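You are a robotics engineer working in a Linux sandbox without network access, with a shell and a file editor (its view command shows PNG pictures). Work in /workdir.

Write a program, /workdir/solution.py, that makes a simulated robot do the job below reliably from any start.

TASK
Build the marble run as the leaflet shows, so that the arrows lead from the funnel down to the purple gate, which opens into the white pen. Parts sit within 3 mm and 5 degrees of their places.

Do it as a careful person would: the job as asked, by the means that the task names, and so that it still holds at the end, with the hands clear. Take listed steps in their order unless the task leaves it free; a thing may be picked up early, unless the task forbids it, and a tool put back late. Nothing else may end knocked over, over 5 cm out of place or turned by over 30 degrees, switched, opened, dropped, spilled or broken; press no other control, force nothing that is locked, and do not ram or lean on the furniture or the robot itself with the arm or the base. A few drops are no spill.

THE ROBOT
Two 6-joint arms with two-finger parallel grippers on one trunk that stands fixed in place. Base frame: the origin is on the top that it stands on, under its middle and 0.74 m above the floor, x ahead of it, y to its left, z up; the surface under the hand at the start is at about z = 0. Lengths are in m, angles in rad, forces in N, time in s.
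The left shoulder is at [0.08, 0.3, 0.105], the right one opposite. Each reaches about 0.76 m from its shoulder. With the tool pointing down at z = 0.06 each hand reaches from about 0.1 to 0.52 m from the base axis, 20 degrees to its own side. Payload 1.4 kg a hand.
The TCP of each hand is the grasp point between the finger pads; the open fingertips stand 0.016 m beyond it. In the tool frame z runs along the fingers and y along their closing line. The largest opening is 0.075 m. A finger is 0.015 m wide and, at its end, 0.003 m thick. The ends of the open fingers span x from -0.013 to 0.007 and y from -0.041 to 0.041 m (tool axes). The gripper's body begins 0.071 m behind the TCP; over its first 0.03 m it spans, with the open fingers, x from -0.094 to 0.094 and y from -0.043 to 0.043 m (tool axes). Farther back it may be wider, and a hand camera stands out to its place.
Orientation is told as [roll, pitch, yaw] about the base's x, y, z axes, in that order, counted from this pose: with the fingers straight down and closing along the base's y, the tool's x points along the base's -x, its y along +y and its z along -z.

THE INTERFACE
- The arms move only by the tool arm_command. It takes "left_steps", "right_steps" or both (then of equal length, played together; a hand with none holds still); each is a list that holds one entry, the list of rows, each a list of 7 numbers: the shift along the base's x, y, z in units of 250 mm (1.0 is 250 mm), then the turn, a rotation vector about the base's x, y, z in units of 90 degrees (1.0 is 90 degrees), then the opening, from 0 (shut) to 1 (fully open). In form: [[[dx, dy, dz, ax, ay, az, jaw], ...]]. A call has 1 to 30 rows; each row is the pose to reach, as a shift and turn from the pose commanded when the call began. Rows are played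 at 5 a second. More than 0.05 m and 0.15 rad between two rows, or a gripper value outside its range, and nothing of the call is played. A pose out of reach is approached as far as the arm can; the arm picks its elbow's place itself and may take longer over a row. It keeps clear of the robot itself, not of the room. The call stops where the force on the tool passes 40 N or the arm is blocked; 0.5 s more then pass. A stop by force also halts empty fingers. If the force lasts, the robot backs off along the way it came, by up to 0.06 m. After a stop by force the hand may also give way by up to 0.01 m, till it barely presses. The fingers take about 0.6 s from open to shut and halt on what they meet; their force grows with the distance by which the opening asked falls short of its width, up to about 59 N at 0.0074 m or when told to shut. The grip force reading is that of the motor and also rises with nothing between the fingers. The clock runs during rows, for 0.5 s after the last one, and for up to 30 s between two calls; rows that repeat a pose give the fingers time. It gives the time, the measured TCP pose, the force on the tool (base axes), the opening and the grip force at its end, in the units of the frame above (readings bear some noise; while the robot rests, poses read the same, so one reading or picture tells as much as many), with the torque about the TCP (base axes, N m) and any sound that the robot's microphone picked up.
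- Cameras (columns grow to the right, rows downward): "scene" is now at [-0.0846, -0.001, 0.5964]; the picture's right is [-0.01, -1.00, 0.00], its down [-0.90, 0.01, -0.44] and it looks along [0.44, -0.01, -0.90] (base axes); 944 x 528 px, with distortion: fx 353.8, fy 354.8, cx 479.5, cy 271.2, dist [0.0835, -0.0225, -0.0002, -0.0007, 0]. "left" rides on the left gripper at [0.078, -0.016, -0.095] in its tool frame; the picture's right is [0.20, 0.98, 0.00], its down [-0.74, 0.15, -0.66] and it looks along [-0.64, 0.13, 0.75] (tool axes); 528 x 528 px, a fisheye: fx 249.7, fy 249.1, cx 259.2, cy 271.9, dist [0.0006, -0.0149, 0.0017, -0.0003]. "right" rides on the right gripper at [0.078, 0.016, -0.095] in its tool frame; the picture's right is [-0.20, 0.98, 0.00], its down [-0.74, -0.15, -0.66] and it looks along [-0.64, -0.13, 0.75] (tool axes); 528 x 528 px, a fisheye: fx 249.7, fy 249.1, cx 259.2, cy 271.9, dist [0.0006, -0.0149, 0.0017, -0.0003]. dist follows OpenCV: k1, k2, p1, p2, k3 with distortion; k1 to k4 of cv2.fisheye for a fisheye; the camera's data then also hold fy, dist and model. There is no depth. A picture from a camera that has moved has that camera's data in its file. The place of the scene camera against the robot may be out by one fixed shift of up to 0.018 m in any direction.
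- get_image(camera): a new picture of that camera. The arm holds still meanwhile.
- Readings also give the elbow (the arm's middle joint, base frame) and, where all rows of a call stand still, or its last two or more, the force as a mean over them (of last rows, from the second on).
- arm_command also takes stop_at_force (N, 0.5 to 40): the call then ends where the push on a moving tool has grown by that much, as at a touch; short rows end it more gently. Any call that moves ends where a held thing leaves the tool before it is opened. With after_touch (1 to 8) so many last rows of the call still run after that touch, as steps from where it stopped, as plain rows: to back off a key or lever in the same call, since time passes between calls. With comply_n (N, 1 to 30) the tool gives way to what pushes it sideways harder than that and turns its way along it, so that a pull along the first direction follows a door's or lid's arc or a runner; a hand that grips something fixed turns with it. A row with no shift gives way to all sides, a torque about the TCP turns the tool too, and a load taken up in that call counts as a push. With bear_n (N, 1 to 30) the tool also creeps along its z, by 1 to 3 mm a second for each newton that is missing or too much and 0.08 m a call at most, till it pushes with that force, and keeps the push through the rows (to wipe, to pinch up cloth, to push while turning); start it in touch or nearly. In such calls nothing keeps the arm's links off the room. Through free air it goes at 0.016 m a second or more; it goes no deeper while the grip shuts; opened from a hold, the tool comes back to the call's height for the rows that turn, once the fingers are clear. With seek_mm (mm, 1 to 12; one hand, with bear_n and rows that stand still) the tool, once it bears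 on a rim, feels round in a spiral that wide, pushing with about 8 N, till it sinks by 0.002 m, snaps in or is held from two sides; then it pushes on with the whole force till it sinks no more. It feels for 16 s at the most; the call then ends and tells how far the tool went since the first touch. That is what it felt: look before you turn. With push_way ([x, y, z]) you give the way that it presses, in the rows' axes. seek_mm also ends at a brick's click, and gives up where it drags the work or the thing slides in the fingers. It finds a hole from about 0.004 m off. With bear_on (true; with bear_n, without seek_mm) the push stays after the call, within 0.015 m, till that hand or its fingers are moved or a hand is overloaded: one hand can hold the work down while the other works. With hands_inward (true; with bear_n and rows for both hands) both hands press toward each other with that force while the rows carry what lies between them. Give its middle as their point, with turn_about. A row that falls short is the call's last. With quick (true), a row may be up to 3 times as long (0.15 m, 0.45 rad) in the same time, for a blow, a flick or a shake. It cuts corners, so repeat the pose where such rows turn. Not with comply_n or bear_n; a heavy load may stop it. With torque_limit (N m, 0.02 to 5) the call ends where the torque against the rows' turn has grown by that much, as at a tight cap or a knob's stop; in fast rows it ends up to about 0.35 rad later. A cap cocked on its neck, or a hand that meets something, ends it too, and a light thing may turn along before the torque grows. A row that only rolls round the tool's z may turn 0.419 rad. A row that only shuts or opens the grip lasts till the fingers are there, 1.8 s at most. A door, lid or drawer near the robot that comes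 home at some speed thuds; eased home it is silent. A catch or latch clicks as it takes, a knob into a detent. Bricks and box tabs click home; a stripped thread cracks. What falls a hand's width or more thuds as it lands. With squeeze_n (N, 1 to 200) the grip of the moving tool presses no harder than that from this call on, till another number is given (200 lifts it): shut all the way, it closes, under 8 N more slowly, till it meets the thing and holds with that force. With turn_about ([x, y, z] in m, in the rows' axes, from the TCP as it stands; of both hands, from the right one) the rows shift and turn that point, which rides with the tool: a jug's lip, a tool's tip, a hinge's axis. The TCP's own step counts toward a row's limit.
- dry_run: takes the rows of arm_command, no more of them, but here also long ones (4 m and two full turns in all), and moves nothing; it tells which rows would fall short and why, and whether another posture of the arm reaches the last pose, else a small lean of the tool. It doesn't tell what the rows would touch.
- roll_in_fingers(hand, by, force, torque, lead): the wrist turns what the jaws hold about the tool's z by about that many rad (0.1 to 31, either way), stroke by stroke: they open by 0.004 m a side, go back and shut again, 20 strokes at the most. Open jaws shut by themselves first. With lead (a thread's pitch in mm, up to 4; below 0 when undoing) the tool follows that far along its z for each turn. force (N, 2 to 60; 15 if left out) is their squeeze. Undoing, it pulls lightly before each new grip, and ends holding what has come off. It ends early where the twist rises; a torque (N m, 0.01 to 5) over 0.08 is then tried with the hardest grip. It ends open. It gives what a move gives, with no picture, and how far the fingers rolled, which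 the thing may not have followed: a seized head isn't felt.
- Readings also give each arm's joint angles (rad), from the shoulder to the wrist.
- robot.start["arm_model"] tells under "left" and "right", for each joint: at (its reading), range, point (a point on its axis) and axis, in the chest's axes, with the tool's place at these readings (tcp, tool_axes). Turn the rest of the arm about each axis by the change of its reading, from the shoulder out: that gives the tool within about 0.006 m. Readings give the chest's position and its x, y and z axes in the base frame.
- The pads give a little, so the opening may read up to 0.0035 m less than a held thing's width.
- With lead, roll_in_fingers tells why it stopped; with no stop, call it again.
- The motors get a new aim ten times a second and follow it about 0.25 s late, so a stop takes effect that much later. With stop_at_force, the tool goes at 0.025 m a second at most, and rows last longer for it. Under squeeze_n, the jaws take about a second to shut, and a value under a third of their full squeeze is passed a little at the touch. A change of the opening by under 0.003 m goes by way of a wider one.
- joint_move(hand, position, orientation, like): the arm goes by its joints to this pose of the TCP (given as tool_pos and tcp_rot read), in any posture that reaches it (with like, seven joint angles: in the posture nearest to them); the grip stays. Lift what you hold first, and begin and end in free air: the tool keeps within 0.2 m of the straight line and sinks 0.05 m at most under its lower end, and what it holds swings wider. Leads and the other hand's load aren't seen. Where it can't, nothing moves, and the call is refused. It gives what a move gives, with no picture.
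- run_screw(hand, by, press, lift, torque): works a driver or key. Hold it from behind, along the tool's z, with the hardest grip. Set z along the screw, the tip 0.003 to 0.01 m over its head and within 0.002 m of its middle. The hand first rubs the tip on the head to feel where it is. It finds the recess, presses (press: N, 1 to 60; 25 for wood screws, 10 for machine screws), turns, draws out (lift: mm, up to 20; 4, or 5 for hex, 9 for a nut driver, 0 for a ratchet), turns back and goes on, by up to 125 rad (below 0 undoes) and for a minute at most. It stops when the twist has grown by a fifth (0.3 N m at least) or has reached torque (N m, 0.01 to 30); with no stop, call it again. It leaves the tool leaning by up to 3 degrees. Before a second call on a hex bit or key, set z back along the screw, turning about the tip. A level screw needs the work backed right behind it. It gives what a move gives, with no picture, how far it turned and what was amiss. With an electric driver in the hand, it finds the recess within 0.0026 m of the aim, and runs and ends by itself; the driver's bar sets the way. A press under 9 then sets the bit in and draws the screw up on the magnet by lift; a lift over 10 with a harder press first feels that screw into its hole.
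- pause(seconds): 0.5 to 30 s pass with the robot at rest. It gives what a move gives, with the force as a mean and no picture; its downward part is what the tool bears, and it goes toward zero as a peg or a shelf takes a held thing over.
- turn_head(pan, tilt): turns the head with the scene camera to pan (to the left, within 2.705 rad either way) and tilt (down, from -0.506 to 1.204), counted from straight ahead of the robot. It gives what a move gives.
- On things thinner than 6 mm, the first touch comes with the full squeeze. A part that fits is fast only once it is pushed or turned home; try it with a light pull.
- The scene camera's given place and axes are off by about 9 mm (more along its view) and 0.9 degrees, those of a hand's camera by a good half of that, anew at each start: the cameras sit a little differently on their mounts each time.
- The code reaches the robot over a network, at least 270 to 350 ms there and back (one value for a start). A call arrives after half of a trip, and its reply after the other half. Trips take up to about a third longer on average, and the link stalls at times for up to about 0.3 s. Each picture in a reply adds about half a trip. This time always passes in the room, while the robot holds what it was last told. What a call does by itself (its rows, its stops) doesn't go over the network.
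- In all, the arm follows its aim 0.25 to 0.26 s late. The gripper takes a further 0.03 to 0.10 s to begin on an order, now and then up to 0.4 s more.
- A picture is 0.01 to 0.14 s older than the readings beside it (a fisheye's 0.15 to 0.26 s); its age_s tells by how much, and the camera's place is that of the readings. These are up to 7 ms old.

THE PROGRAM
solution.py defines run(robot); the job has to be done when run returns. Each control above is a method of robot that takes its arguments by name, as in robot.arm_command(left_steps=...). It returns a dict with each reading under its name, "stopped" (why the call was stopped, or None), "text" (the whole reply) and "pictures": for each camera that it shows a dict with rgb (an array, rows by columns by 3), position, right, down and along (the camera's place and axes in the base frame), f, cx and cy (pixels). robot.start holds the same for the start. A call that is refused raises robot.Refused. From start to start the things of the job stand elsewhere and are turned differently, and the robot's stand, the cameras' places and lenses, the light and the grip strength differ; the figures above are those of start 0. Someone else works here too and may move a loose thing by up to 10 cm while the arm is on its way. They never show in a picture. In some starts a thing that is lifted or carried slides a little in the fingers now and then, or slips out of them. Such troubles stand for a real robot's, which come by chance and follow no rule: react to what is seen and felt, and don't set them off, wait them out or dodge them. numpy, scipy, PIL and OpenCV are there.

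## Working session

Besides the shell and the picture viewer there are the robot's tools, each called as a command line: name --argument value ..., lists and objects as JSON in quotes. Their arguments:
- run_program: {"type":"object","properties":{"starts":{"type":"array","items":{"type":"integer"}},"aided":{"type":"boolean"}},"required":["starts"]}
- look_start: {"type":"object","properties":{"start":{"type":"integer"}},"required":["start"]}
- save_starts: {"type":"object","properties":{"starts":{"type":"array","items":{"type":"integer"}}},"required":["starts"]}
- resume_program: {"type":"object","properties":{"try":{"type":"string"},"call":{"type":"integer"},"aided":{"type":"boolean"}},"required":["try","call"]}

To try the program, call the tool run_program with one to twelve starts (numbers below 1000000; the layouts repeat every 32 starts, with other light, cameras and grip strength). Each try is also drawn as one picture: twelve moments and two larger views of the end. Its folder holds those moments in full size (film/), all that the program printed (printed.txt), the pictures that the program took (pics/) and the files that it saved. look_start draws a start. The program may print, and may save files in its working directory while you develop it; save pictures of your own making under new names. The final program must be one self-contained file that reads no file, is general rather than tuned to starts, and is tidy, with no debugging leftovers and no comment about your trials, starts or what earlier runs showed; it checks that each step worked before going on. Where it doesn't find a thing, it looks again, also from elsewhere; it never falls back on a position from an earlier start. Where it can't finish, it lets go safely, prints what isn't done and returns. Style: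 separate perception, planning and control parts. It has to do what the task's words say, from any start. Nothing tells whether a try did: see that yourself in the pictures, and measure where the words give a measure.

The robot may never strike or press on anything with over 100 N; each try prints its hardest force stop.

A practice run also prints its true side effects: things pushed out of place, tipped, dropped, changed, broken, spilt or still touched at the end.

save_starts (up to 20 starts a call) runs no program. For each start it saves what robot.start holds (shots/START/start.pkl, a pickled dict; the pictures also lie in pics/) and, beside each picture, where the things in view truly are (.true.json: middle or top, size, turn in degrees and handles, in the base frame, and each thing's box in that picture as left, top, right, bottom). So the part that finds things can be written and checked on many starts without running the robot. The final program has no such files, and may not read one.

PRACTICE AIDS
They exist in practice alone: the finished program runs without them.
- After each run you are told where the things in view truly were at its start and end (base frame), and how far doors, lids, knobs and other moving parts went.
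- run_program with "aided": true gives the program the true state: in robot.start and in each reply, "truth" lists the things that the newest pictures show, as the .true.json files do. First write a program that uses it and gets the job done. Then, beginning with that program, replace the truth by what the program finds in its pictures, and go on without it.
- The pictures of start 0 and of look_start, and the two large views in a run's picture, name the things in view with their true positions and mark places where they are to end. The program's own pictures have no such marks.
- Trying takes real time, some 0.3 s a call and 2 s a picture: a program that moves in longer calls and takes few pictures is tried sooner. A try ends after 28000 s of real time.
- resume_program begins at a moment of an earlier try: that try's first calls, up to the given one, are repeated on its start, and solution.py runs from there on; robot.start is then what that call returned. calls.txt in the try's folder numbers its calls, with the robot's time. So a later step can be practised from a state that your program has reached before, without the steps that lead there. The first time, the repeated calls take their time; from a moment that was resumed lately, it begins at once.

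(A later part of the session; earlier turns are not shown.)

View /workdir/runs/033_start192/pics/018_scene.png

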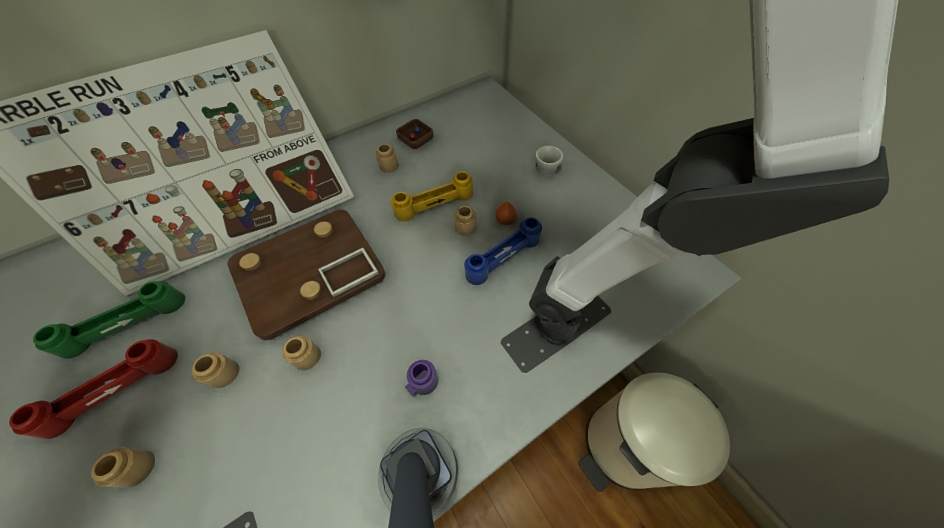

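```bash
cd /workdir/dev; cat src/36_world.py
```

```text
# ======================================================================================
# Perception: one Kalman filter over the arms' errors, the cameras' mounts and the things
# ======================================================================================

TABLE_X = (-0.03, 0.72)


def spread(shift, turn):
    """Six standard deviations, from mm and degrees (one number or three each)."""
    return np.r_[np.ones(3) * shift * MM, np.ones(3) * turn * DEG]


IN_HAND = spread((1.5, 0.3, 1.5), (0.7, 2.0, 0.7))  # of a held part, in the hand's axes, after a grip or a carry
SLID = spread((1.5, 0.3, 1.5), (0.7, 6.0, 0.7))     # of one that has been found anew after a slide
NUDGE = spread((1.5, 1.5, 0), (0, 0, 1.0))          # of a loose thing, between two visits


class Belief:
    """A Gaussian belief over blocks of six numbers."""

    def __init__(self):
        self.mean, self.cov = np.zeros(0), np.zeros((0, 0))

    def add(self, sigma):
        block = slice(len(self.mean), len(self.mean) + 6)
        self.mean, self.cov = np.pad(self.mean, (0, 6)), np.pad(self.cov, (0, 6))
        self.blur(block, sigma)
        return block

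    def blur(self, block, sigma, axes=np.eye(3)):
        root = np.kron(np.eye(2), axes) * sigma
        self.cov[block, block] += root @ root.T

    def tie(self, block, rows):
        """Lets a new block's error follow the others: by rows times theirs."""
        mix = np.eye(len(self.mean))
        mix[block] += rows
        self.cov = mix @ self.cov @ mix.T

    def fade(self, block, keep, sigma):
        """Keeps only a share of what is known of a block whose spread, unobserved, is sigma."""
        self.mean[block] *= keep
        self.cov[block] *= keep
        self.cov[:, block] *= keep
        self.blur(block, sigma * np.sqrt(1 - keep ** 2))


class Node:
    """An estimated pose: an anchor in the parent's axes (or the base frame), and a step from it."""

    def __init__(self, belief, parent, anchor, sigma):
        self.belief, self.parent, self.anchor = belief, parent, anchor
        self.block = belief.add(sigma)

    def attach(self, parent, anchor, sigma):
        self.parent, self.anchor = parent, anchor
        self.belief.fade(self.block, 0.0, sigma)

    def blur(self, sigma, axes=np.eye(3)):
        """Adds doubt along the parent's axes, or along other axes given in those."""
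        self.belief.blur(self.block, sigma, axes)

    @property
    def doubt(self):
        return np.sqrt(np.abs(np.diag(self.belief.cov)[self.block]))

    @property
    def local(self):
        return stepped(self.anchor, self.belief.mean[self.block])

    @property
    def pose(self):
        return self.parent.pose @ self.local if self.parent else self.local

    def twists(self):
        """How the pose moves (the origin's velocity, then the turn) with each number of the belief."""
        twists = self.parent.twists() if self.parent else np.zeros((6, len(self.belief.mean)))
        axes = self.parent.pose[:3, :3] if self.parent else np.eye(3)
        twists[:, self.block] = np.block([[axes, np.cross(self.pose[:3, 3], axes.T).T], [0 * axes, axes]])
        return twists


class Thing(Node):
    """A thing on the table (no parent), in a hand or seated on the board."""
    ON_TABLE = spread((8, 8, 0), (0, 0, 4))
    ASKEW = spread((0, 0, 2), (3, 3, 3))  # more, if it does not simply stand there

    def __init__(self, belief, kind, pose, camera):
        super().__init__(belief, None, pose, self.ON_TABLE)
        self.kind = kind
        self.heading_known = not kind.headings
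        self.stance_known = True  # whether it stands, leans or lies
        self.votes = np.zeros(len(kind.headings))  # for each turn from its present heading
        twists, ray = camera.twists(), pose[:3, 3] - camera.pose[:3, 3]
        moves = twists[:3] + np.cross(twists[3:].T, pose[:3, 3]).T
        belief.tie(self.block, np.r_[moves - np.outer(ray / ray[2], moves[2]), UP[:, None] * twists[3:]])
        self.blur(self.ASKEW * (pose[2, 3] > MM))

    @property
    def middle(self):
        return self.kind.middle(self.pose)

    @property
    def fallen(self):
        return self.kind.lies(self.pose)


class Hand:
    """Where a hand truly is for its joint readings."""
    DRIFT = np.array([2.0, 3.0, 3.0, 3.0, 3.0, 2.0]) * 1e-3  # joint errors that change with posture

    def __init__(self, belief, name, read_pose, camera_pose):
        self.belief, self.name = belief, name
        self.foot = Node(belief, None, frame(place=ARM_FOOT[name]), spread((8, 4, 4), (0.5, 1.0, 0.1)))
        self.offset = belief.add(np.array([0.7, 0.8, 1.0, 2.2, 2.0, 2.5]) * DEG)
        self.drift = belief.add(self.DRIFT)
        self.camera = Node(belief, self, inverse(read_pose) @ camera_pose, spread(4, 0.25))
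        self.joints, self.slack, self.width = self.read_joints(read_pose), np.zeros(6), FULL_OPENING

    def read_joints(self, read_pose):
        return solve_joints(shifted(read_pose, -ARM_FOOT[self.name]))

    def read_pose(self, joints):
        return shifted(link_poses(joints)[..., -1, :, :], ARM_FOOT[self.name])

    def moved_to(self, read_pose):
        change = self.read_joints(read_pose) - self.joints
        if np.isfinite(change).all():
            self.joints = self.joints + change
            self.slack = np.clip(self.slack - change, -BACKLASH, BACKLASH)
            self.belief.fade(self.drift, np.exp(-0.01 - length(change) / 1.5), self.DRIFT)

    @property
    def error(self):
        return self.belief.mean[self.offset] + self.belief.mean[self.drift] + self.slack

    def links(self, joints):
        """True poses of the joints and the hand at some readings."""
        return self.foot.pose @ link_poses(joints + self.error)

    def solve(self, poses):
        """The readings at which the hand truly has these poses."""
        return solve_joints(inverse(self.foot.pose) @ poses) - self.error

    @property
    def pose(self):
        return self.links(self.joints)[-1]

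    def twists(self):
        twists = self.foot.twists()
        twists[:, self.offset] = twists[:, self.drift] = joint_twists(self.links(self.joints))
        return twists

    def gripper(self):
        """Shapes and poses of the two fingers, then of the body."""
        pose = self.pose
        return [(FINGERS[side], pose @ upright(0, side * self.width / 2)) for side in (1, -1)] + [(GRIPPER_BODY, pose)]

    def balls(self, joints, opening, load=None):
        """Balls (..., n, 4) that cover the arm, then the hand, its fingers and its load."""
        links = self.links(joints)
        camera = np.r_[carry(self.camera.local, CAMERA_BALL[None, :3])[0], CAMERA_BALL[3]]
        own = [HAND_BALLS, [camera], finger_balls(opening)]
        if load:
            skin = load.kind.shape.points
            own.append(np.pad(carry(load.local, skin[::len(skin) // 45]), ((0, 0), (0, 1))))
        own = np.concatenate(own)
        centres = np.concatenate([carry(links[..., joint, :, :], np.array([place])) for joint, place, _ in ARM_BALLS]
                                 + [carry(links[..., -1, :, :], own[:, :3])], -2)
        radii = np.r_[[radius for _, _, radius in ARM_BALLS], own[:, 3]]
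        return np.concatenate([centres, np.broadcast_to(radii[:, None], centres.shape[:-1] + (1,))], -1)

    def screens(self, camera):
        """Balls that may hide things from a camera; its own gripper is drawn exactly and so left out."""
        balls, links = self.balls(self.joints, self.width), self.links(self.joints)
        upper_arm = np.linspace(self.foot.pose[:3, 3] - 0.05 * UP, links[2, :3, 3], 10)
        return np.r_[np.c_[upper_arm, np.full(10, 0.05)], balls[:len(ARM_BALLS)] if camera is self.camera else balls]


@dataclass
class Sight:
    """A picture after it has been fitted."""
    picture: Picture
    camera: Node
    shown: dict = field(default_factory=dict)    # thing: number of outline points in view
    support: dict = field(default_factory=dict)  # thing: share of them that lie on an edge

    def confirms(self, thing, least=0.5):
        return self.shown.get(thing, 0) >= 12 and self.support[thing] >= least

    def denies(self, thing):
        return self.shown.get(thing, 0) >= 25 and self.support[thing] < 0.35


class World:
    """All that is known of the robot and the table."""
    EDGE_SIGMA = 0.6      # pixels
    EDGES_PER_BODY = 25   # neighbouring edge points err alike, so more than these add nothing
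    HEADING_MARGIN = 22   # lead in the votes that settles a heading

    def __init__(self, start):
        self.belief = Belief()
        self.hands = {name: Hand(self.belief, name, tool_pose(start, name), Picture(start["pictures"][name]).pose)
                      for name in HANDS}
        self.head = Node(self.belief, None, np.eye(4), spread(8, 0.2))
        self.cameras = {name: hand.camera for name, hand in self.hands.items()}
        self.cameras["scene"] = Node(self.belief, self.head, np.eye(4), spread(5, 0.5))
        self.whites = {}
        self.things = []
        self.slots = [Slot(PARTS[name], storey, pegs) for storey, step in enumerate(DESIGN) for name, pegs in step]
        self.mirages = []  # kind and place of what a close look did not bear out
        self.lost = {}     # kind: where such a part was when it went missing
        self.table_y = (-0.35, 0.35)

    def all_of(self, kind):
        return [thing for thing in self.things if thing.kind is kind]

    def loose_parts(self):
        return [thing for thing in self.things if thing.kind in PARTS.values() and thing.parent is None]

    @property
    def board(self):
        return self.all_of(BOARD)[0]

    def tower(self):
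        return [thing for thing in self.things if self.board in (thing, thing.parent)]

    def taken(self):
        """The room that all known things take."""
        return Room([(thing.kind.blocks, thing.pose) for thing in self.things])

    def forget(self, thing):
        self.things.remove(thing)
        self.lost[thing.kind] = thing.pose[:3, 3]
        for slot in self.slots:
            if slot.part is thing:
                slot.part = None

    def open_slots(self):
        """The unfilled slots of the lowest storey that has any."""
        empty = [slot for slot in self.slots if slot.part is None]
        return [slot for slot in empty if slot.storey == empty[0].storey]

    def place_of(self, slot):
        return self.board.pose @ slot.on_board

    def seat_of(self, slot):
        """The pose in which a part sits on the spigots below its slot, as they really stand."""
        pose = self.place_of(slot)
        if slot.storey == 0:
            return pose
        below = [next(other for other in self.slots if other.storey == slot.storey - 1 and peg in other.pegs)
                 for peg in slot.pegs]
        spigots = np.array([other.spigot(peg) for peg, other in zip(slot.pegs, below)])
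        run = spigots[-1] - spigots[0]
        return upright(*spigots.mean(0), np.arctan2(run[1], run[0]) if len(spigots) > 1 else yaw_of(pose))

    def gap_under(self, thing, slot):
        """How far a part's higher socket is from sitting down fully in a slot."""
        sockets = np.array([[x, 0, 0] for x in thing.kind.sockets])
        return (carry(thing.pose, sockets) - carry(self.seat_of(slot), sockets))[:, 2].max()

    def settled(self, thing, slot):
        """The pose of a part that sits fully on its spigots; on a single one it may have any turn."""
        seat = self.seat_of(slot)
        return seat if len(slot.pegs) == 2 else upright(*seat[:3, 3], yaw_of(thing.pose))

    def bodies(self, camera, but=None):
        """Shapes and poses, in a camera's axes, of the things and then of the camera's own gripper."""
        bodies = [(thing.kind.shape, thing.pose) for thing in self.things if thing is not but]
        bodies += camera.parent.gripper() if isinstance(camera.parent, Hand) else []
        view = inverse(camera.pose)
        return [(shape, view @ pose) for shape, pose in bodies]

    def screened(self, camera, points):
        """Whether an arm stands between a camera and points given in its axes."""
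        balls = np.concatenate([hand.screens(camera) for hand in self.hands.values()])
        centres = carry(inverse(camera.pose), balls[:, :3])
        along = unit(points) @ centres.T
        return ((length(centres) ** 2 - along ** 2 < (balls[:, 3] + 5 * MM) ** 2)
                & (along > balls[:, 3]) & (along < length(points)[:, None])).any(1)

    def take_in(self, name, data):
        """Starts a sight from a camera's new picture."""
        picture, camera = Picture(data), self.cameras[name]
        if name in self.hands:
            self.hands[name].moved_to(picture.pose @ inverse(camera.anchor))
        else:
            self.head.anchor = picture.pose
            self.head.blur(spread(0.7, 0.07))
        table = np.array(list(itertools.product(np.arange(0, 0.7, 0.015), np.arange(*self.table_y, 0.015), [0])))
        points = carry(inverse(camera.pose), table)
        points = points[picture.shows(points)]
        points = points[cast(self.bodies(camera), unit(points))[0] > length(points)]
        white = table_grey(picture.sample(picture.project(points))) if len(points) >= 20 else None
        if white is not None:
            self.whites[name] = white
        picture.balance(self.whites.get(name, np.full(3, 150.0)))
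        return Sight(picture, camera)

    def fit(self, sight):
        """Corrects the belief so that the outlines of things and fingers lie on the picture's edges."""
        picture, camera, belief = sight.picture, sight.camera, self.belief
        movers = self.things + [camera.parent] * 2 * isinstance(camera.parent, Hand)
        wanted = [i for i, mover in enumerate(movers) if getattr(mover, "kind", None) not in (LEAFLET, DISH)]
        values, vectors = np.linalg.eigh(belief.cov)
        root = (vectors * np.sqrt(np.abs(values)))[:, values > 1e-14]
        camera_twists = camera.twists()
        twists = np.array([(mover.twists() - camera_twists) @ root for mover in movers])
        prior, step = belief.mean.copy(), self._first_guess(sight, twists)
        for shrink in 0.6 ** np.arange(8):
            belief.mean = prior + root @ step
            bodies = self.bodies(camera)
            borders = outline(picture, bodies, wanted)
            points = borders.seen_from([pose for _, pose in bodies])
            unsure = np.array([not getattr(mover, "heading_known", True) for mover in movers])
            keep = ~self.screened(camera, points) & ~(unsure[borders.body] & np.isin(borders.inner, INK))
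            borders, points = borders[keep], points[keep]
            if not len(borders):
                belief.mean = prior
                return sight
            pull = np.einsum("ni,nij->nj", borders.normal, picture.slopes(points)) @ camera.pose[:3, :3].T
            wrenches = np.c_[pull, np.cross(carry(camera.pose, points), pull)]
            rows = np.einsum("ni,nij->nj", wrenches, twists[borders.body])
            spans = np.maximum(3, shrink * np.clip(3 + 2.5 * length(rows), 6, 24))
            offsets, quality = find_edges(picture, borders, picture.project(points), spans)
            counts = np.bincount(borders.body, minlength=len(movers))
            trust = (quality * np.minimum(1, self.EDGES_PER_BODY / counts[borders.body])
                     * np.where(borders.inner == COLOUR["brown"], 0.15, 1) / (self.EDGE_SIGMA * spans / 3) ** 2)
            offsets = offsets + rows @ step
            for width in (1.0, 0.7, 0.5, 0.4, 0.33):
                weights = trust / (1 + ((offsets - rows @ step) / (width * spans)) ** 2) ** 2
                certainty = np.eye(len(step)) + rows.T @ (rows * weights[:, None])
                step = np.linalg.solve(certainty, rows.T @ (weights * offsets))
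            if spans.max() <= 3:
                break
        belief.mean, belief.cov = prior + root @ step, root @ np.linalg.solve(certainty, root.T)
        on_edge = ramp(quality, 0, 2 * ANY_EDGE) * (np.abs(offsets - rows @ step) < 1.5)
        plain = ~np.isin(borders.inner, INK)
        for index, thing in enumerate(self.things):
            own = (borders.body == index) & plain
            sight.shown[thing], sight.support[thing] = own.sum(), on_edge[own].sum() / max(own.sum(), 1)
        return sight

    def _first_guess(self, sight, twists):
        """Where the camera may be far off, a step of the belief that puts the things on their colours."""
        picture, pose = sight.picture, sight.camera.pose
        standing = [i for i, thing in enumerate(self.things) if thing.kind.probes and thing.parent is None]
        if not standing:
            return np.zeros(twists.shape[2])
        common = twists[standing].mean(0)
        hand = self.bodies(sight.camera)[len(self.things):]
        probes, doubt = [], 0.0
        for thing in (self.things[i] for i in standing if self.things[i].kind is not LEAFLET):
            for colour, points in thing.kind.probes.items():
                points = carry(thing.pose, MM * np.array(points, float))
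                seen = carry(inverse(pose), points)
                points = points[picture.shows(seen, 20) & np.isinf(cast(hand, unit(seen))[0])]
                if len(points):
                    moves = common[:3] + np.cross(common[3:].T, points[:, None]).swapaxes(1, 2)
                    probes.append((colour, points, moves))
                    doubt = max(doubt, np.linalg.norm(moves[0]) * picture.focal[0] / length(points[0] - pose[:3, 3]))
        if doubt < 10:
            return np.zeros(twists.shape[2])
        basis = np.linalg.svd(common, full_matrices=False)[2]
        random, middle, width = np.random.default_rng(0), np.zeros(6), 1.2 * np.eye(6)
        for softness in (9, 6, 4, 3, 2):
            trials = middle + random.normal(size=(500, 6)) @ width
            score = -0.3 * (trials ** 2).sum(1)
            for colour, points, moves in probes:
                moved = carry(inverse(pose), points + np.einsum("nij,tj->tni", moves @ basis.T, trials))
                layer = cv2.GaussianBlur(picture.colour_map(colour), (0, 0), softness)
                score += picture.sample(picture.project(moved), layer).sum(1)
            best = trials[np.argsort(-score)[:40]]
            middle, width = best.mean(0), 1.3 * np.linalg.cholesky(np.cov(best.T) + 1e-4 * np.eye(6)).T
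        return middle @ basis

    def _seeds(self, sight, kind, taken):
        """Rough poses at which the picture may show a kind; one that went missing may lie, or be on the board."""
        margin, eye = kind.shape.reach + 20 * MM, sight.camera.pose[:3, 3]
        overhead = Overhead(sight.picture, inverse(sight.camera.pose),
                            *((low - margin, high + margin) for low, high in (TABLE_X, self.table_y)))

        def usable(seeds):
            seeds = [seed for seed in seeds
                     if TABLE_X[0] < seed[0, 3] < TABLE_X[1] and self.table_y[0] < seed[1, 3] < self.table_y[1]]
            if kind in self.lost:
                raised = [shifted(seed, (eye - seed[:3, 3]) * BOARD_TOP / eye[2]) for seed in seeds]
                deck = Room([(BOARD.blocks[:1], board.pose) for board in self.all_of(BOARD)])
                seeds = [high if deck.gaps(high[None, :3, 3])[0] < MM else low for low, high in zip(seeds, raised)]
            return list(itertools.islice((seed for seed in seeds if not taken.holds(kind, seed)), 16))

        seeds = usable(colour_seeds(overhead, kind) if kind.probes else rim_seeds(overhead, 27.5 * MM, 42 * MM))
        if kind not in self.lost:
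            return seeds
        blobs = seeds[:3] if kind.probes else sorted(
            usable(pale_seeds(overhead)), key=lambda seed: length(seed[:3, 3] - self.lost[kind]))[:5]
        return seeds + [blob @ fall for blob in blobs for fall in kind.falls]

    def search(self, sight, kind):
        """Poses of things of a kind that the picture shows and that are not known yet, the best first."""
        if kind is LEAFLET:
            return self._seeds(sight, kind, Room())[:1]
        taken, view, trials, found = self.taken(), self.view(sight), [], []
        for seed in self._seeds(sight, kind, taken):
            lying = kind.lies(seed)
            score, pose, _ = view.polish(kind, seed, turns=3 if lying else 1)
            disproved = self.disproved(kind, kind.middle(pose), 12 * MM)
            trials.append((score - 0.15 * disproved - 0.05 * lying, pose))
        remoteness = 0.15 * sight.picture.fisheye  # in a hand's picture, what is far shows too little of itself
        trials.sort(key=lambda trial: remoteness * np.log(length((view.base @ trial[1])[:3, 3])) - trial[0])
        for score, pose in trials:
            if score > (0.35 if kind is DISH else 0.45) and not taken.holds(kind, pose):
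                found.append(pose)
                taken.add(kind.blocks, pose)
        return found

    def disproved(self, kind, point, within):
        """How often a part of that kind was looked for in vain near a point."""
        return sum(seen is kind and length(place - point) < within for seen, place in self.mirages)

    def missing(self):
        return EXPECTED - Counter(thing.kind for thing in self.things)

    def complete(self, sight):
        """Adds those of the missing things that the picture clearly shows."""
        known = len(self.things)
        for kind, count in self.missing().items():
            for pose in self.search(sight, kind)[:count]:
                self.things.append(Thing(self.belief, kind, pose, sight.camera))
                self.things[-1].stance_known = kind not in self.lost
        if len(self.things) > known:
            self.fit(sight)
            self.things[known:] = [thing for thing in self.things[known:]
                                   if thing.kind in (LEAFLET, DISH) or sight.support.get(thing, 0) >= 0.55]

    def _lookalike(self, sight, kind, points):
        """For points in the camera's axes: how far off a known thing is that way, and if it has the kind's colour."""
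        depth, colour, owner = cast(self.bodies(sight.camera), unit(points))
        gaudy = [index for index, thing in enumerate(self.things) if thing.kind in (LEAFLET, DISH)]
        return depth, (colour == COLOUR[kind.colour]) | np.isin(owner, gaudy)

    def traces(self, sight, kind):
        """Strength and place of each patch of a part's colour that no known thing accounts for."""
        picture, view = sight.picture, inverse(sight.camera.pose)
        overhead, eye = Overhead(picture, view, TABLE_X, self.table_y), sight.camera.pose[:3, 3]
        cells = np.stack(np.broadcast_arrays(overhead.xs[:, None], overhead.ys, 20 * MM), -1)
        depth, alike = (values.reshape(cells.shape[:2])
                        for values in self._lookalike(sight, kind, carry(view, cells.reshape(-1, 3))))
        tinted = picture.colour_map(kind.colour) * ramp(picture.rgb.max(-1), 0.2, 0.6)
        patches = cv2.blur(overhead.sample(tinted, 20 * MM) * ~ndimage.binary_dilation(alike), (7, 7))
        return [(patches[i, j], eye + unit(cells[i, j] - eye) * min(length(cells[i, j] - eye), depth[i, j] - 20 * MM))
                for i, j in overhead.peaks(patches, 0.2)]

    def note(self, sight, quarry):
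        """Passes a sight on to the search for a part that is not among the known things."""
        def blind(points):
            depth, alike = self._lookalike(sight, quarry.kind, points)
            return alike | (depth < length(points)) | self.screened(sight.camera, points)

        quarry.add(self.view(sight), blind)

    def adopt(self, sight, kind, pose):
        """Adds a part at a pose that may be any at all, if the picture bears it out."""
        thing = Thing(self.belief, kind, pose, sight.camera)
        thing.blur(spread(1.5, 2.0))
        self.things.append(thing)
        if not self.fit(sight).confirms(thing):
            self.things.pop()
        return thing in self.things

    def view(self, sight, but=None):
        return View(sight.picture, inverse(sight.camera.pose), self.bodies(sight.camera, but))

    def follow_board(self, sight):
        """Moves the board, with all that is on it, to where the picture shows it, if it has been shifted."""
        board, trials = self.board, []
        anchor = board.anchor
        for x, y in itertools.product(np.roll(np.arange(-5, 6), -5) * 24 * MM, repeat=2):
            board.anchor = shifted(anchor, (x, y, 0))
            trials.append(self.view(sight, board).polish(BOARD, board.pose, turns=3))
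        board.anchor = anchor
        score, pose, _ = max(trials, key=lambda trial: trial[0])
        if score > trials[0][2] + 0.2:
            board.attach(None, pose, Thing.ON_TABLE)
            self.fit(sight)

    def fit_held(self, sight, thing):
        """Fits a sight of a held part; if that does not suit well, once more as of one that has slid."""
        before = self.belief.mean, self.belief.cov
        if self.fit(sight).support.get(thing, 0) < 0.75:
            self.belief.mean, self.belief.cov = before
            self._follow_slide(sight, thing)
            self.fit(sight)
        return sight

    def _follow_slide(self, sight, thing):
        """Moves a held part along the finger pads to where the picture shows it, if it has slid there."""
        hand, view = thing.parent, self.view(sight, thing)
        pads = frame(hand.pose[:3, :3] @ axis_turn(0, np.pi / 2), carry(hand.pose, -PAD * UP[None])[0])
        trials = []
        for pivot in np.array([0, -18, 18, -36, 36]) * DEG:
            swung = pads @ upright(0, 0, 0, pivot) @ inverse(pads) @ thing.pose
            trials.append(view.polish(thing.kind, swung, pads[:3, :3], turns=4))
            if trials[0][0] > 0.5:
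                break
        score, pose, _ = max(trials, key=lambda trial: trial[0])
        if score > trials[0][2] + 0.12:
            thing.attach(hand, inverse(hand.pose) @ pose, SLID)

    def judge_heading(self, sight, thing, least=0.0):
        """Turns a chute or the gate to the heading that suits the looks at it best, and notes if that is sure.

        Turns under least are left out.
        """
        kind, camera = thing.kind, sight.camera
        scores = arrow_scores if len(kind.sockets) == 2 else spout_scores
        thing.votes += scores(sight.picture, kind, inverse(camera.pose) @ thing.pose, self.bodies(camera, thing))
        turns, best = np.array(kind.headings), thing.votes.argmax()
        margin = thing.votes[best] - thing.votes[np.abs(wrap(turns - turns[best])) > 35 * DEG].max()
        if thing.votes[best] > thing.votes[0] + 3 and abs(wrap(turns[best])) > least:
            thing.anchor = frame(thing.anchor[:3, :3] @ axis_turn(2, turns[best]), thing.anchor[:3, 3])
            thing.votes = np.roll(thing.votes, -best)
            thing.blur(spread(0, (0, 0, 6)))
        thing.heading_known = margin > self.HEADING_MARGIN
```

```bash
cd /workdir/dev; cat src/65_look.py src/70_job.py; cat lib.py t_first.py
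```

```text
# ======================================================================================
# The job: taking looks
# ======================================================================================

# Swing of each parked arm, then the head's pan and tilt; between them they show the whole table.
OUTLOOKS = ((0.0, 0.0, 1.0), (-0.5, 0.0, 1.0), (-0.5, 0.6, 1.0), (-0.5, -0.6, 1.0), (0.7, 0.0, 1.15))
SCOUTED = ((0.2, 0.05), (0.4, 0.0), (0.5, 0.25), (0.35, 0.5), (0.1, 0.5))  # x, and y to the hand's side


class Lookout:
    """Brings the cameras to where they see what has to be known."""

    def __init__(self, robot, world, planner, arms):
        self.robot, self.world, self.planner, self.arms = robot, world, planner, arms
        self.calibrated = set()  # hands
        self.head = None         # its pan and tilt
        self.searched = None     # what was still missing after the last full search

    def picture(self, camera):
        return self.world.take_in(camera, self.robot.get_image(camera=camera)["pictures"][camera])

    def look(self, hand):
        return self.world.fit(self.picture(hand.name))

    def scene(self, outlook):
        """Takes a picture with the scene camera, with the arms out of its way."""
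        swing, *head = outlook
        for hand in self.arms:
            self.arms.park(hand, swing * SIDE[hand.name])
        if head != self.head:
            self.robot.turn_head(pan=head[0], tilt=head[1])
            self.head = head
        return self.picture("scene")

    def disbelieve(self, thing, sight):
        """Gives up a part that a close look does not bear out; the same look may show where it is now."""
        self.world.mirages.append((thing.kind, thing.middle))
        self.world.forget(thing)
        self.world.complete(sight)
        raise Setback(f"the {thing.kind.name} is not to be seen where it was")

    def all_found(self):
        """Whether nothing is missing but what a full search has just failed to find."""
        missing = self.world.missing() - Counter([DISH])
        return not missing or missing == self.searched

    def survey(self):
        """Brings the belief up to date with the table, looking from elsewhere for what is missing."""
        world, doubted, traces = self.world, [], []
        for outlook in OUTLOOKS:
            sight = self.scene(outlook)
            if not world.things:
                world.table_y = table_edges(sight.picture, inverse(sight.camera.pose))
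            else:
                world.fit(sight)
            if world.all_of(BOARD) and not sight.confirms(world.board):
                world.follow_board(sight)
            for thing in filter(sight.denies, world.loose_parts()):
                print(f"The {thing.kind.name} is no longer where it was.")
                world.forget(thing)
            doubted += [slot.part for slot in world.slots if sight.denies(slot.part) and slot.part not in doubted]
            world.complete(sight)
            if self.all_found():
                break
            traces += [(strength, kind, point) for kind in world.missing() if kind in world.lost and kind.probes
                       for strength, point in world.traces(sight, kind)]
        self.arms.park_both()
        if not world.all_of(BOARD):
            raise Setback("the board is not to be seen")
        for thing in doubted:
            self.verify(thing)
        for _, kind, point in sorted(traces, key=lambda trace: -trace[0])[:12]:
            if kind in world.missing() and not world.disproved(kind, point, 30 * MM):
                self.hunt(kind, point)
        for hand in self.arms:
            self.scout(hand)
        self.searched = world.missing() - Counter([DISH])

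    def scout(self, hand):
        """While a part is missing, looks for it with a hand's camera, first where it was last."""
        world = self.world
        last = [world.lost[kind] * [1, 1, 0] for kind in world.missing() if kind in world.lost]
        for point in last + [np.array([x, y * SIDE[hand.name], 0]) for x, y in SCOUTED]:
            if self.all_found() or not set(world.missing()) & set(PARTS.values()):
                break
            self.calibrate(hand)
            if sight := self.look_at(hand, point, 0.15):
                world.complete(sight)
        self.arms.park(hand)

    def hunt(self, kind, point):
        """Looks from several sides at a place where a part may lie in any way at all; whether it is there."""
        world, found = self.world, False
        quarry = Quarry(kind, point, world.taken())
        for hand in self.hands_for(point):
            earlier = []
            while len(earlier) < 3 and (sight := self.look_at(hand, point, 0.11, earlier)):
                earlier.append(hand.camera.pose[:3, 3])
                world.note(sight, quarry)
            pose = quarry.locate() if len(earlier) == 3 else None
            found = pose is not None and world.adopt(sight, kind, pose)
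            if found:
                self.look_at(hand, kind.middle(pose), 0.09, earlier[-1:])
                break
        if not found:
            world.mirages.append((kind, point))
        self.arms.park_both()
        return found

    def hands_for(self, point):
        """Yields the hands that may look at a point, the handier first, with the other one parked."""
        for hand in sorted(self.arms, key=lambda hand: abs(length(point - ARM_FOOT[hand.name]) - 0.3)):
            self.arms.park_both()
            self.calibrate(hand)
            yield hand

    def close_look(self, thing):
        for hand in self.hands_for(thing.middle):
            if sight := self.look_at(hand, thing.middle, 0.1):
                return sight
        return None

    def verify(self, thing):
        """Looks from near by at a seated part that the scene camera did not see in its place."""
        sight = self.close_look(thing)
        if sight and sight.denies(thing):
            self.disbelieve(thing, sight)
        self.arms.park_both()

    def examine(self, thing):
        """Finds a part anew from near by, after a mishap that may have left it lying or leaning."""
        world, kind, point = self.world, thing.kind, thing.middle
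        thing.stance_known = True
        if sight := self.close_look(thing):
            world.forget(thing)
            known = list(world.things)
            world.complete(sight)
            for anew in [anew for anew in world.all_of(kind) if anew not in known]:
                anew.stance_known = anew.pose[2, 3] < MM and sight.support[anew] > 0.75
                if anew.stance_known:
                    return
                point = anew.middle
                world.forget(anew)
            if not self.hunt(kind, point):
                raise Setback(f"the {kind.name} is not to be seen where it seemed to be")

    def look_at(self, hand, point, distance, shunned=()):
        """Takes a look with a hand's camera, if possible not from the shunned places; None if there is no view."""
        margin = (15 if hand in self.calibrated else 45) * MM
        joints = self.planner.vantage(hand, point, distance, margin, shunned)
        path = None if joints is None else self.planner.route(hand, joints, FULL_OPENING)
        if path is None:
            return None
        self.arms[hand].set_opening(FULL_OPENING)
        self.arms[hand].follow(path)
        return self.look(hand)

    def calibrate(self, hand):
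        """Learns where a hand truly is from a few looks at known things, before it comes near any."""
        if hand not in self.calibrated:
            parts = sorted((thing for thing in self.world.things if thing.kind in PARTS.values()),
                           key=lambda thing: length(thing.pose[:2, 3] - [0.32, 0.2 * SIDE[hand.name]]))
            earlier = []
            for thing in parts[:1] + [self.world.board] + parts[1:3]:
                self.look_at(hand, thing.pose[:3, 3], 0.1, earlier)
                earlier.append(hand.camera.pose[:3, 3])
            self.calibrated.add(hand)

    def inspect(self, hand, thing, turn_doubt):
        """Looks at a chute or the gate from near by until it is sure which way it points."""
        point, earlier = carry(thing.pose, 20 * MM * UP[None])[0], []
        for _ in range(6):
            if thing.heading_known and thing.doubt[5] < turn_doubt:
                break
            spout_seen = thing.votes.any() and len(thing.kind.sockets) == 1
            behind_spout = [point - thing.pose[:3, 0] + UP] * (2 if spout_seen else 0)
            thing.blur(NUDGE * (thing.parent is None))
            sight = self.look_at(hand, point, 0.06, earlier + behind_spout)
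            if sight is None:
                break
            if sight.denies(thing):
                self.disbelieve(thing, sight)
            earlier.append(hand.camera.pose[:3, 3])
            self.world.judge_heading(sight, thing)
            self.world.fit(sight)

    def find_heading(self, thing):
        for hand in self.hands_for(thing.middle):
            self.inspect(hand, thing, 3.0 * DEG)
            if thing.heading_known:
                break
        thing.heading_known = True

    def recheck_heading(self, sight, thing):
        """Lets one more look judge which way a part points."""
        if thing.kind.headings:
            before = thing.pose
            self.world.judge_heading(sight, thing, least=25 * DEG)
            thing.heading_known = True
            if miss(before, thing.pose) > 10 * MM:
                raise Setback(f"the {thing.kind.name} points another way than it seemed to")


# ======================================================================================
# The job: the whole
# ======================================================================================

MAX_SETBACKS = 10  # in a row
MAX_STEPS = 120


class Job:
    """Looks, plans one carry, makes it and looks again, until every slot is filled."""

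    def __init__(self, robot):
        self.robot = robot
        self.world = World(robot.start)
        self.planner = Planner(self.world)
        self.arms = Arms(robot, self.planner)
        self.lookout = Lookout(robot, self.world, self.planner, self.arms)
        self.carrier = Carrier(self.world, self.planner, self.arms, self.lookout)
        self.built = False

    def advance(self, slots):
        """Takes the next step toward filling these slots: a look that is still needed, or else a carry."""
        for thing in self.world.loose_parts():
            if not thing.stance_known:
                self.lookout.examine(thing)
                return
            if not thing.heading_known and thing.kind in [slot.kind for slot in slots]:
                self.lookout.find_heading(thing)
                return
        move = self.planner.next_move(slots)
        if move is None:
            raise Setback("no way to go on with the " + ", ".join(map(str, slots)))
        if move.hand not in self.lookout.calibrated:
            self.lookout.calibrate(move.hand)
        elif not move.thing.heading_known:
            self.lookout.find_heading(move.thing)
        else:
            self.carrier.perform(move)

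    def step(self):
        self.carrier.withdraw()
        self.lookout.survey()
        if slots := self.world.open_slots():
            self.advance(slots)
        else:
            self.built = True

    def attempt(self, action):
        """Whether an action went through; a setback is told and noted for the plans that follow."""
        self.carrier.aimed_at = None
        try:
            action()
            return True
        except (Setback, self.robot.Refused, np.linalg.LinAlgError) as setback:
            print(f"Setback: {setback}.")
        if self.carrier.aimed_at:
            self.planner.failures.append(self.carrier.aimed_at)
        self.lookout.searched = None
        for arm in self.arms.values():
            arm.rest()
        return False

    def give_up(self):
        """Sets down what the hands hold, takes them away and tells what is left to do."""
        left = [f"the {slot}" for slot in self.world.slots if slot.part is None] or ["the last check"]
        if not any(self.attempt(self.carrier.withdraw) for _ in range(3)):
            left.append("clearing the hands")
        print("Not done:", ", ".join(left))

    def run(self):
        self.attempt(self.arms.unfold)
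        setbacks = 0
        for _ in range(MAX_STEPS):
            setbacks = 0 if self.attempt(self.step) else setbacks + 1
            if self.built or setbacks == MAX_SETBACKS:
                break
        if self.built:
            print("The marble run is built.")
        else:
            self.give_up()


def run(robot):
    Job(robot).run()
import sys,json,pickle,time,glob,os;sys.path.insert(0,'/workdir/dev')
os.environ.setdefault('OPENBLAS_NUM_THREADS','1')
for _f in sorted(glob.glob('/workdir/dev/'+os.environ.get('SRC','src')+'/*.py')): exec(compile(open(_f).read(),_f,'exec'))
np.set_printoptions(precision=2,suppress=True,linewidth=170)
from lay import truth
NAMES={'marble run board':BOARD,'marble run leaflet':LEAFLET,'purple gate':PARTS['gate'],'tower tube':PARTS['tube'],'tower roof':PARTS['roof'],'marble funnel':PARTS['funnel'],**{k:v for k,v in PARTS.items() if 'chute' in k}}
def truth_pose(t):
    T=upright(t['centre'][0],t['centre'][1],t['foot_top_z'][0],t['yaw']*DEG)
    if 'leaflet' in t['name']: return T@upright(0,-.0965)
    return T@upright(-.0035,0) if t['name']=='purple gate' else T
def draw(world,sight,scale=2,things=None):
    pic=sight.picture;bodies=world.bodies(sight.camera);B=outline(pic,bodies,range(len(bodies)-pic.fisheye));X=B.seen_from([b[1] for b in bodies]);px=pic.project(X)
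    im=cv2.resize(np.clip(pic.rgb[...,::-1]*170,0,255).astype(np.uint8),None,fx=scale,fy=scale,interpolation=cv2.INTER_CUBIC)
    if len(B):
      off,q=find_edges(pic,B,px,np.full(len(B),3.))
      for p,o,w in zip(px,off,q): cv2.circle(im,tuple(((p+.5)*scale*16-8).astype(int).tolist()),int(5*scale),(0,255,0) if w>.25 and abs(o)<1.5 else (255,0,255),-1,cv2.LINE_AA,4)
    return np.ascontiguousarray(im[::-1,::-1]) if pic.fisheye else im
if 'design_slots' not in globals():
    def design_slots(): return [Slot(PARTS[name], storey, pegs) for storey, step in enumerate(DESIGN) for name, pegs in step]
"""first survey picture of each logged run: what complete() finds"""
from replay import *
for run in sys.argv[1:]:
    r=Fake(run);job=Job(r);w=job.world;job.arms.unfold();s=job.lookout.scene(OUTLOOKS[0]);w.table_y=table_edges(s.picture,inverse(s.camera.pose))
    w.complete(s);T=[t for t in truth(int(run.split('_')[1])%32) if t['name'] in NAMES] if os.path.exists(f"/workdir/shots/{int(run.split('_')[1])%32}") else []
    P=[t for t in w.things if t.kind in PARTS.values()]
    false=[(t.kind.name,(t.pose[:2,3]/MM).round()) for t in P if T and min([length(t.pose[:2,3]-np.array(x['centre'][:2])) for x in T if NAMES[x['name']] is t.kind]+[9])>.04]
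    print(run,len(w.things),'missing',{k.name:n for k,n in w.missing().items()},'dish',[(t.pose[:2,3]/MM).round().tolist() for t in w.all_of(DISH)],'not in truth',false,'weakest %.2f'%min(s.support[t] for t in P),flush=True)
```

```bash
cd /workdir/dev; cat src/20_kit.py | sed -n 100,205p; cat /workdir/runs/033_start192/pics/010_scene.json; echo; head -12 /workdir/runs/033_start192/calls.txt | cut -c1-200; ls /workdir/shots | tr '\n' ' '
```

```text
    return [(colour, MM * np.array([place(u, v, lift) for u, v in corners for lift in (0, 0.1)]))
            for corners in (shaft, head)]


def chute(colour):
    ink = "black" if colour == "yellow" else "white"
    hulls = [box(colour, (-52, 52), ys, zs)
             for ys, zs in (((-13.9, -10), (6, 28.6)), ((10, 13.9), (6, 28.6)), ((-10, 10), (6.1, 18)))]
    hulls += arrow(ink, lambda u, v, lift: (u, v, 18 + lift))
    hulls += arrow(ink, lambda u, v, lift: (u, 13.9 + lift, 16.7 + v))
    hulls += arrow(ink, lambda u, v, lift: (u, -13.9 - lift, 16.7 + v))
    channel = [(x, y, 26) for x in (-35, -12, 12, 35) for y in (-11, 11)]
    return Kind(colour + " chute", Shape(tube_cones(colour, -67.5) + tube_cones(colour, 67.5), hulls),
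                tube_blocks(-67.5) + tube_blocks(67.5) + [(0, 0, 50, 14, 0, 6, 29)],
                {colour: tube_probes(-67.5) + tube_probes(67.5) + channel},
                np.arange(36) * 5 * DEG, (0, np.pi), (-67.5 * MM, 67.5 * MM), 28 * MM, 20 * MM)


def gate():
    spout = [(x, y, z) for y in (-8.4, 8.4) for x, z in ((29, 12.5), (29, 14.5), (18, 14), (18, 17))]
    return Kind("gate", Shape(tube_cones("purple"), [("purple", MM * np.array(spout))]),
                tube_blocks() + [(24, 0, 5, 8.5, 0, 12, 34)], {"purple": tube_probes()},
                headings=tuple(np.arange(36) * 10 * DEG), grip_height=27 * MM)


def board():
    corner = [(0, 20), (18, 20), (20, 18.5)]
    cones = [cone for x in (-95, 95) for y in (-77, 77) for cone in lathe("brown", corner, x, y)]
    cones += [cone for x, y in PEGS.values() for cone in lathe("tan", [(20, 16), (30, 16), (32, 15.4)], x, y)]
    hulls = [("brown", np.r_[box("", (-x, x), (-y, y), (0, 18))[1], box("", (-u, u), (-v, v), (20,))[1]])
             for x, y, u, v in ((115, 77, 113.5, 77), (95, 97, 95, 95.5))]
    pen = (((16, 101), (-89.9, -86.4)), ((16, 101), (-30.8, -27.3)),
           ((16, 19.5), (-89.9, -27.3)), ((97.5, 101), (-89.9, -27.3)))
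    hulls += [box("white", xs, ys, (20, 29.6)) for xs, ys in pen]
    rim = ([(x, y, 20) for x in np.linspace(-90, 90, 6) for y in (-92, 88)]
           + [(x, y, 20) for x in (-108, 108) for y in np.linspace(-70, 70, 5)])
    return Kind("board", Shape(cones, hulls),
                [(0, 0, 95, 77, 20, 0, 20), (58.5, -58.5, 42.5, 31.5, 0, 20, 30)]
                + [(x, y, 0, 0, 16.5, 20, 32) for x, y in PEGS.values()],
                {"brown": rim, "tan": [point for x, y in PEGS.values() for point in circle(10, 32, x, y)]},
                np.arange(90) * 4 * DEG)


def leaflet():
    """The sheet faces its own -y; it is known by the brown boards drawn on it."""
    def on_sheet(u, v):
        return u, v * np.sin(LEAFLET_LEAN), v * np.cos(LEAFLET_LEAN)

    corners = [on_sheet(u, v) for u in (-210, 210) for v in (0, 303)] + [(u, 190, 0) for u in (-210, 210)]
    drawn = [(-186, 188), (-150, 203), (-132, 200), (-108, 176), (-52, 185), (-30, 170), (30, 180), (52, 167),
             (104, 175), (132, 165), (188, 172), (-188, 30), (-130, 38), (-106, 30), (-52, 38), (-18, 32),
             (58, 50), (94, 30), (94, 60), (140, 80), (186, 70), (186, 108), (120, 28)]
    steps = [(0, on_sheet(0, v)[1] + 20, 210, 20, 0, 0, on_sheet(0, v + 38)[2]) for v in range(0, 300, 38)]
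    return Kind("leaflet", Shape([], [("white", MM * np.array(corners))]), steps,
                {"brown": [on_sheet(*point) for point in drawn]}, np.arange(-130, -49, 2) * DEG)


def dish():
    corners = [point for x in (-23, 23) for y in (-23, 23) for z in (0, 22) for point in circle(12, z, x, y)]
    return Kind("dish", Shape([], [("brown", MM * np.array(corners))]), [(0, 0, 25, 25, 12, 0, 23)],
                {"brown": [(x, y, 20) for x in (-27, 0, 27) for y in (-27, 0, 27) if x or y]}, np.arange(9) * 10 * DEG)


BOARD, LEAFLET, DISH = board(), leaflet(), dish()
PARTS = {kind.name: kind for kind in (
    *map(chute, ("red", "green", "blue", "yellow")),
    gate(),
    Kind("tube", Shape(tube_cones("tan")), tube_blocks(), {"tan": tube_probes()}),
    Kind("roof", Shape(lathe("orange", [(0, 21.9), (16.5, 21.9), (40.5, 4.3)]) + socket()),
         [(0, 0, 0, 0, 22, 0, 22), (0, 0, 0, 0, 14, 22, 42)],
         {"orange": circle(18, 3) + circle(18, 15) + circle(3, 35)}, grip_height=15 * MM,
         top_grip_width=TUBE_WIDTH, top_grip_floor=9 * MM, fallen_leans=(126 * DEG,), righting_lean=45 * DEG),
    Kind("funnel", Shape(lathe("cream", [(0, 21.9), (19.5, 21.9), (31.8, 29.3), (42, 29.3)])
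                         + lathe("hole", [(41.9, 25.8), (42.02, 25.8)]) + socket()),
         [(0, 0, 0, 0, 22, 0, 20), (0, 0, 0, 0, 29.5, 20, 42)], {},
         grip_width=59 * MM, grip_height=35 * MM, top_grip_width=59 * MM, top_grip_floor=33 * MM,
         fallen_leans=(77 * DEG, 180 * DEG)),
)}

# In the order of the search: what is found first cannot be mistaken for a part.
EXPECTED = Counter([BOARD, LEAFLET, DISH]
                   + [kind for kind in PARTS.values() for step in DESIGN for name, _ in step if name == kind.name])


@dataclass(eq=False)
class Slot:
    """The place of one part in the design; part is what has been seated there."""
    kind: Kind
    storey: int
    pegs: str
    part: object = None

    @property
    def on_board(self):
        ends = MM * np.array([PEGS[peg] for peg in self.pegs])
        run = ends[-1] - ends[0]
        return upright(*ends.mean(0), FIRST_FOOT + self.storey * STOREY, np.arctan2(run[1], run[0]))

    def spigot(self, peg):
        """The point over a peg on which the seated part bears the next one."""
        return carry(self.part.pose, np.array([[self.kind.sockets[self.pegs.index(peg)], 0, STOREY]]))[0]

    def __str__(self):
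        return f"{self.kind.name} on {'-'.join(self.pegs)} in storey {self.storey + 1}"


{"position": [-0.0737, 0.0001, 0.6058], "right": [0.0019, -1.0, 0.0], "down": [-0.8414, -0.0016, -0.5404], "along": [0.5404, 0.0011, -0.8414], "f": 360.4, "cx": 479.5, "cy": 271.2, "fy": 361.4, "dist": [0.0835, -0.0225, -0.0002, -0.0007, 0], "model": "radial", "age_s": 0.097}
1 4.0 s joint_move
2 9.0 s arm_command
3 10.3 s arm_command
4 11.4 s joint_move
5 16.9 s arm_command
6 18.1 s arm_command
7 19.5 s turn_head
8 19.9 s get_image
9 30.5 s arm_command
10 32.6 s arm_command
11 33.0 s get_image
12 37.3 s turn_head
0 1 10 11 12 13 14 15 16 17 18 19 2 20 21 22 23 24 25 26 27 28 29 3 30 31 4 5 6 7 8 9 
```

save_starts --starts '[192]'

```text
shots/192: start.pkl, pics/000_scene.true.json, pics/000_right.true.json, pics/000_left.true.json
```

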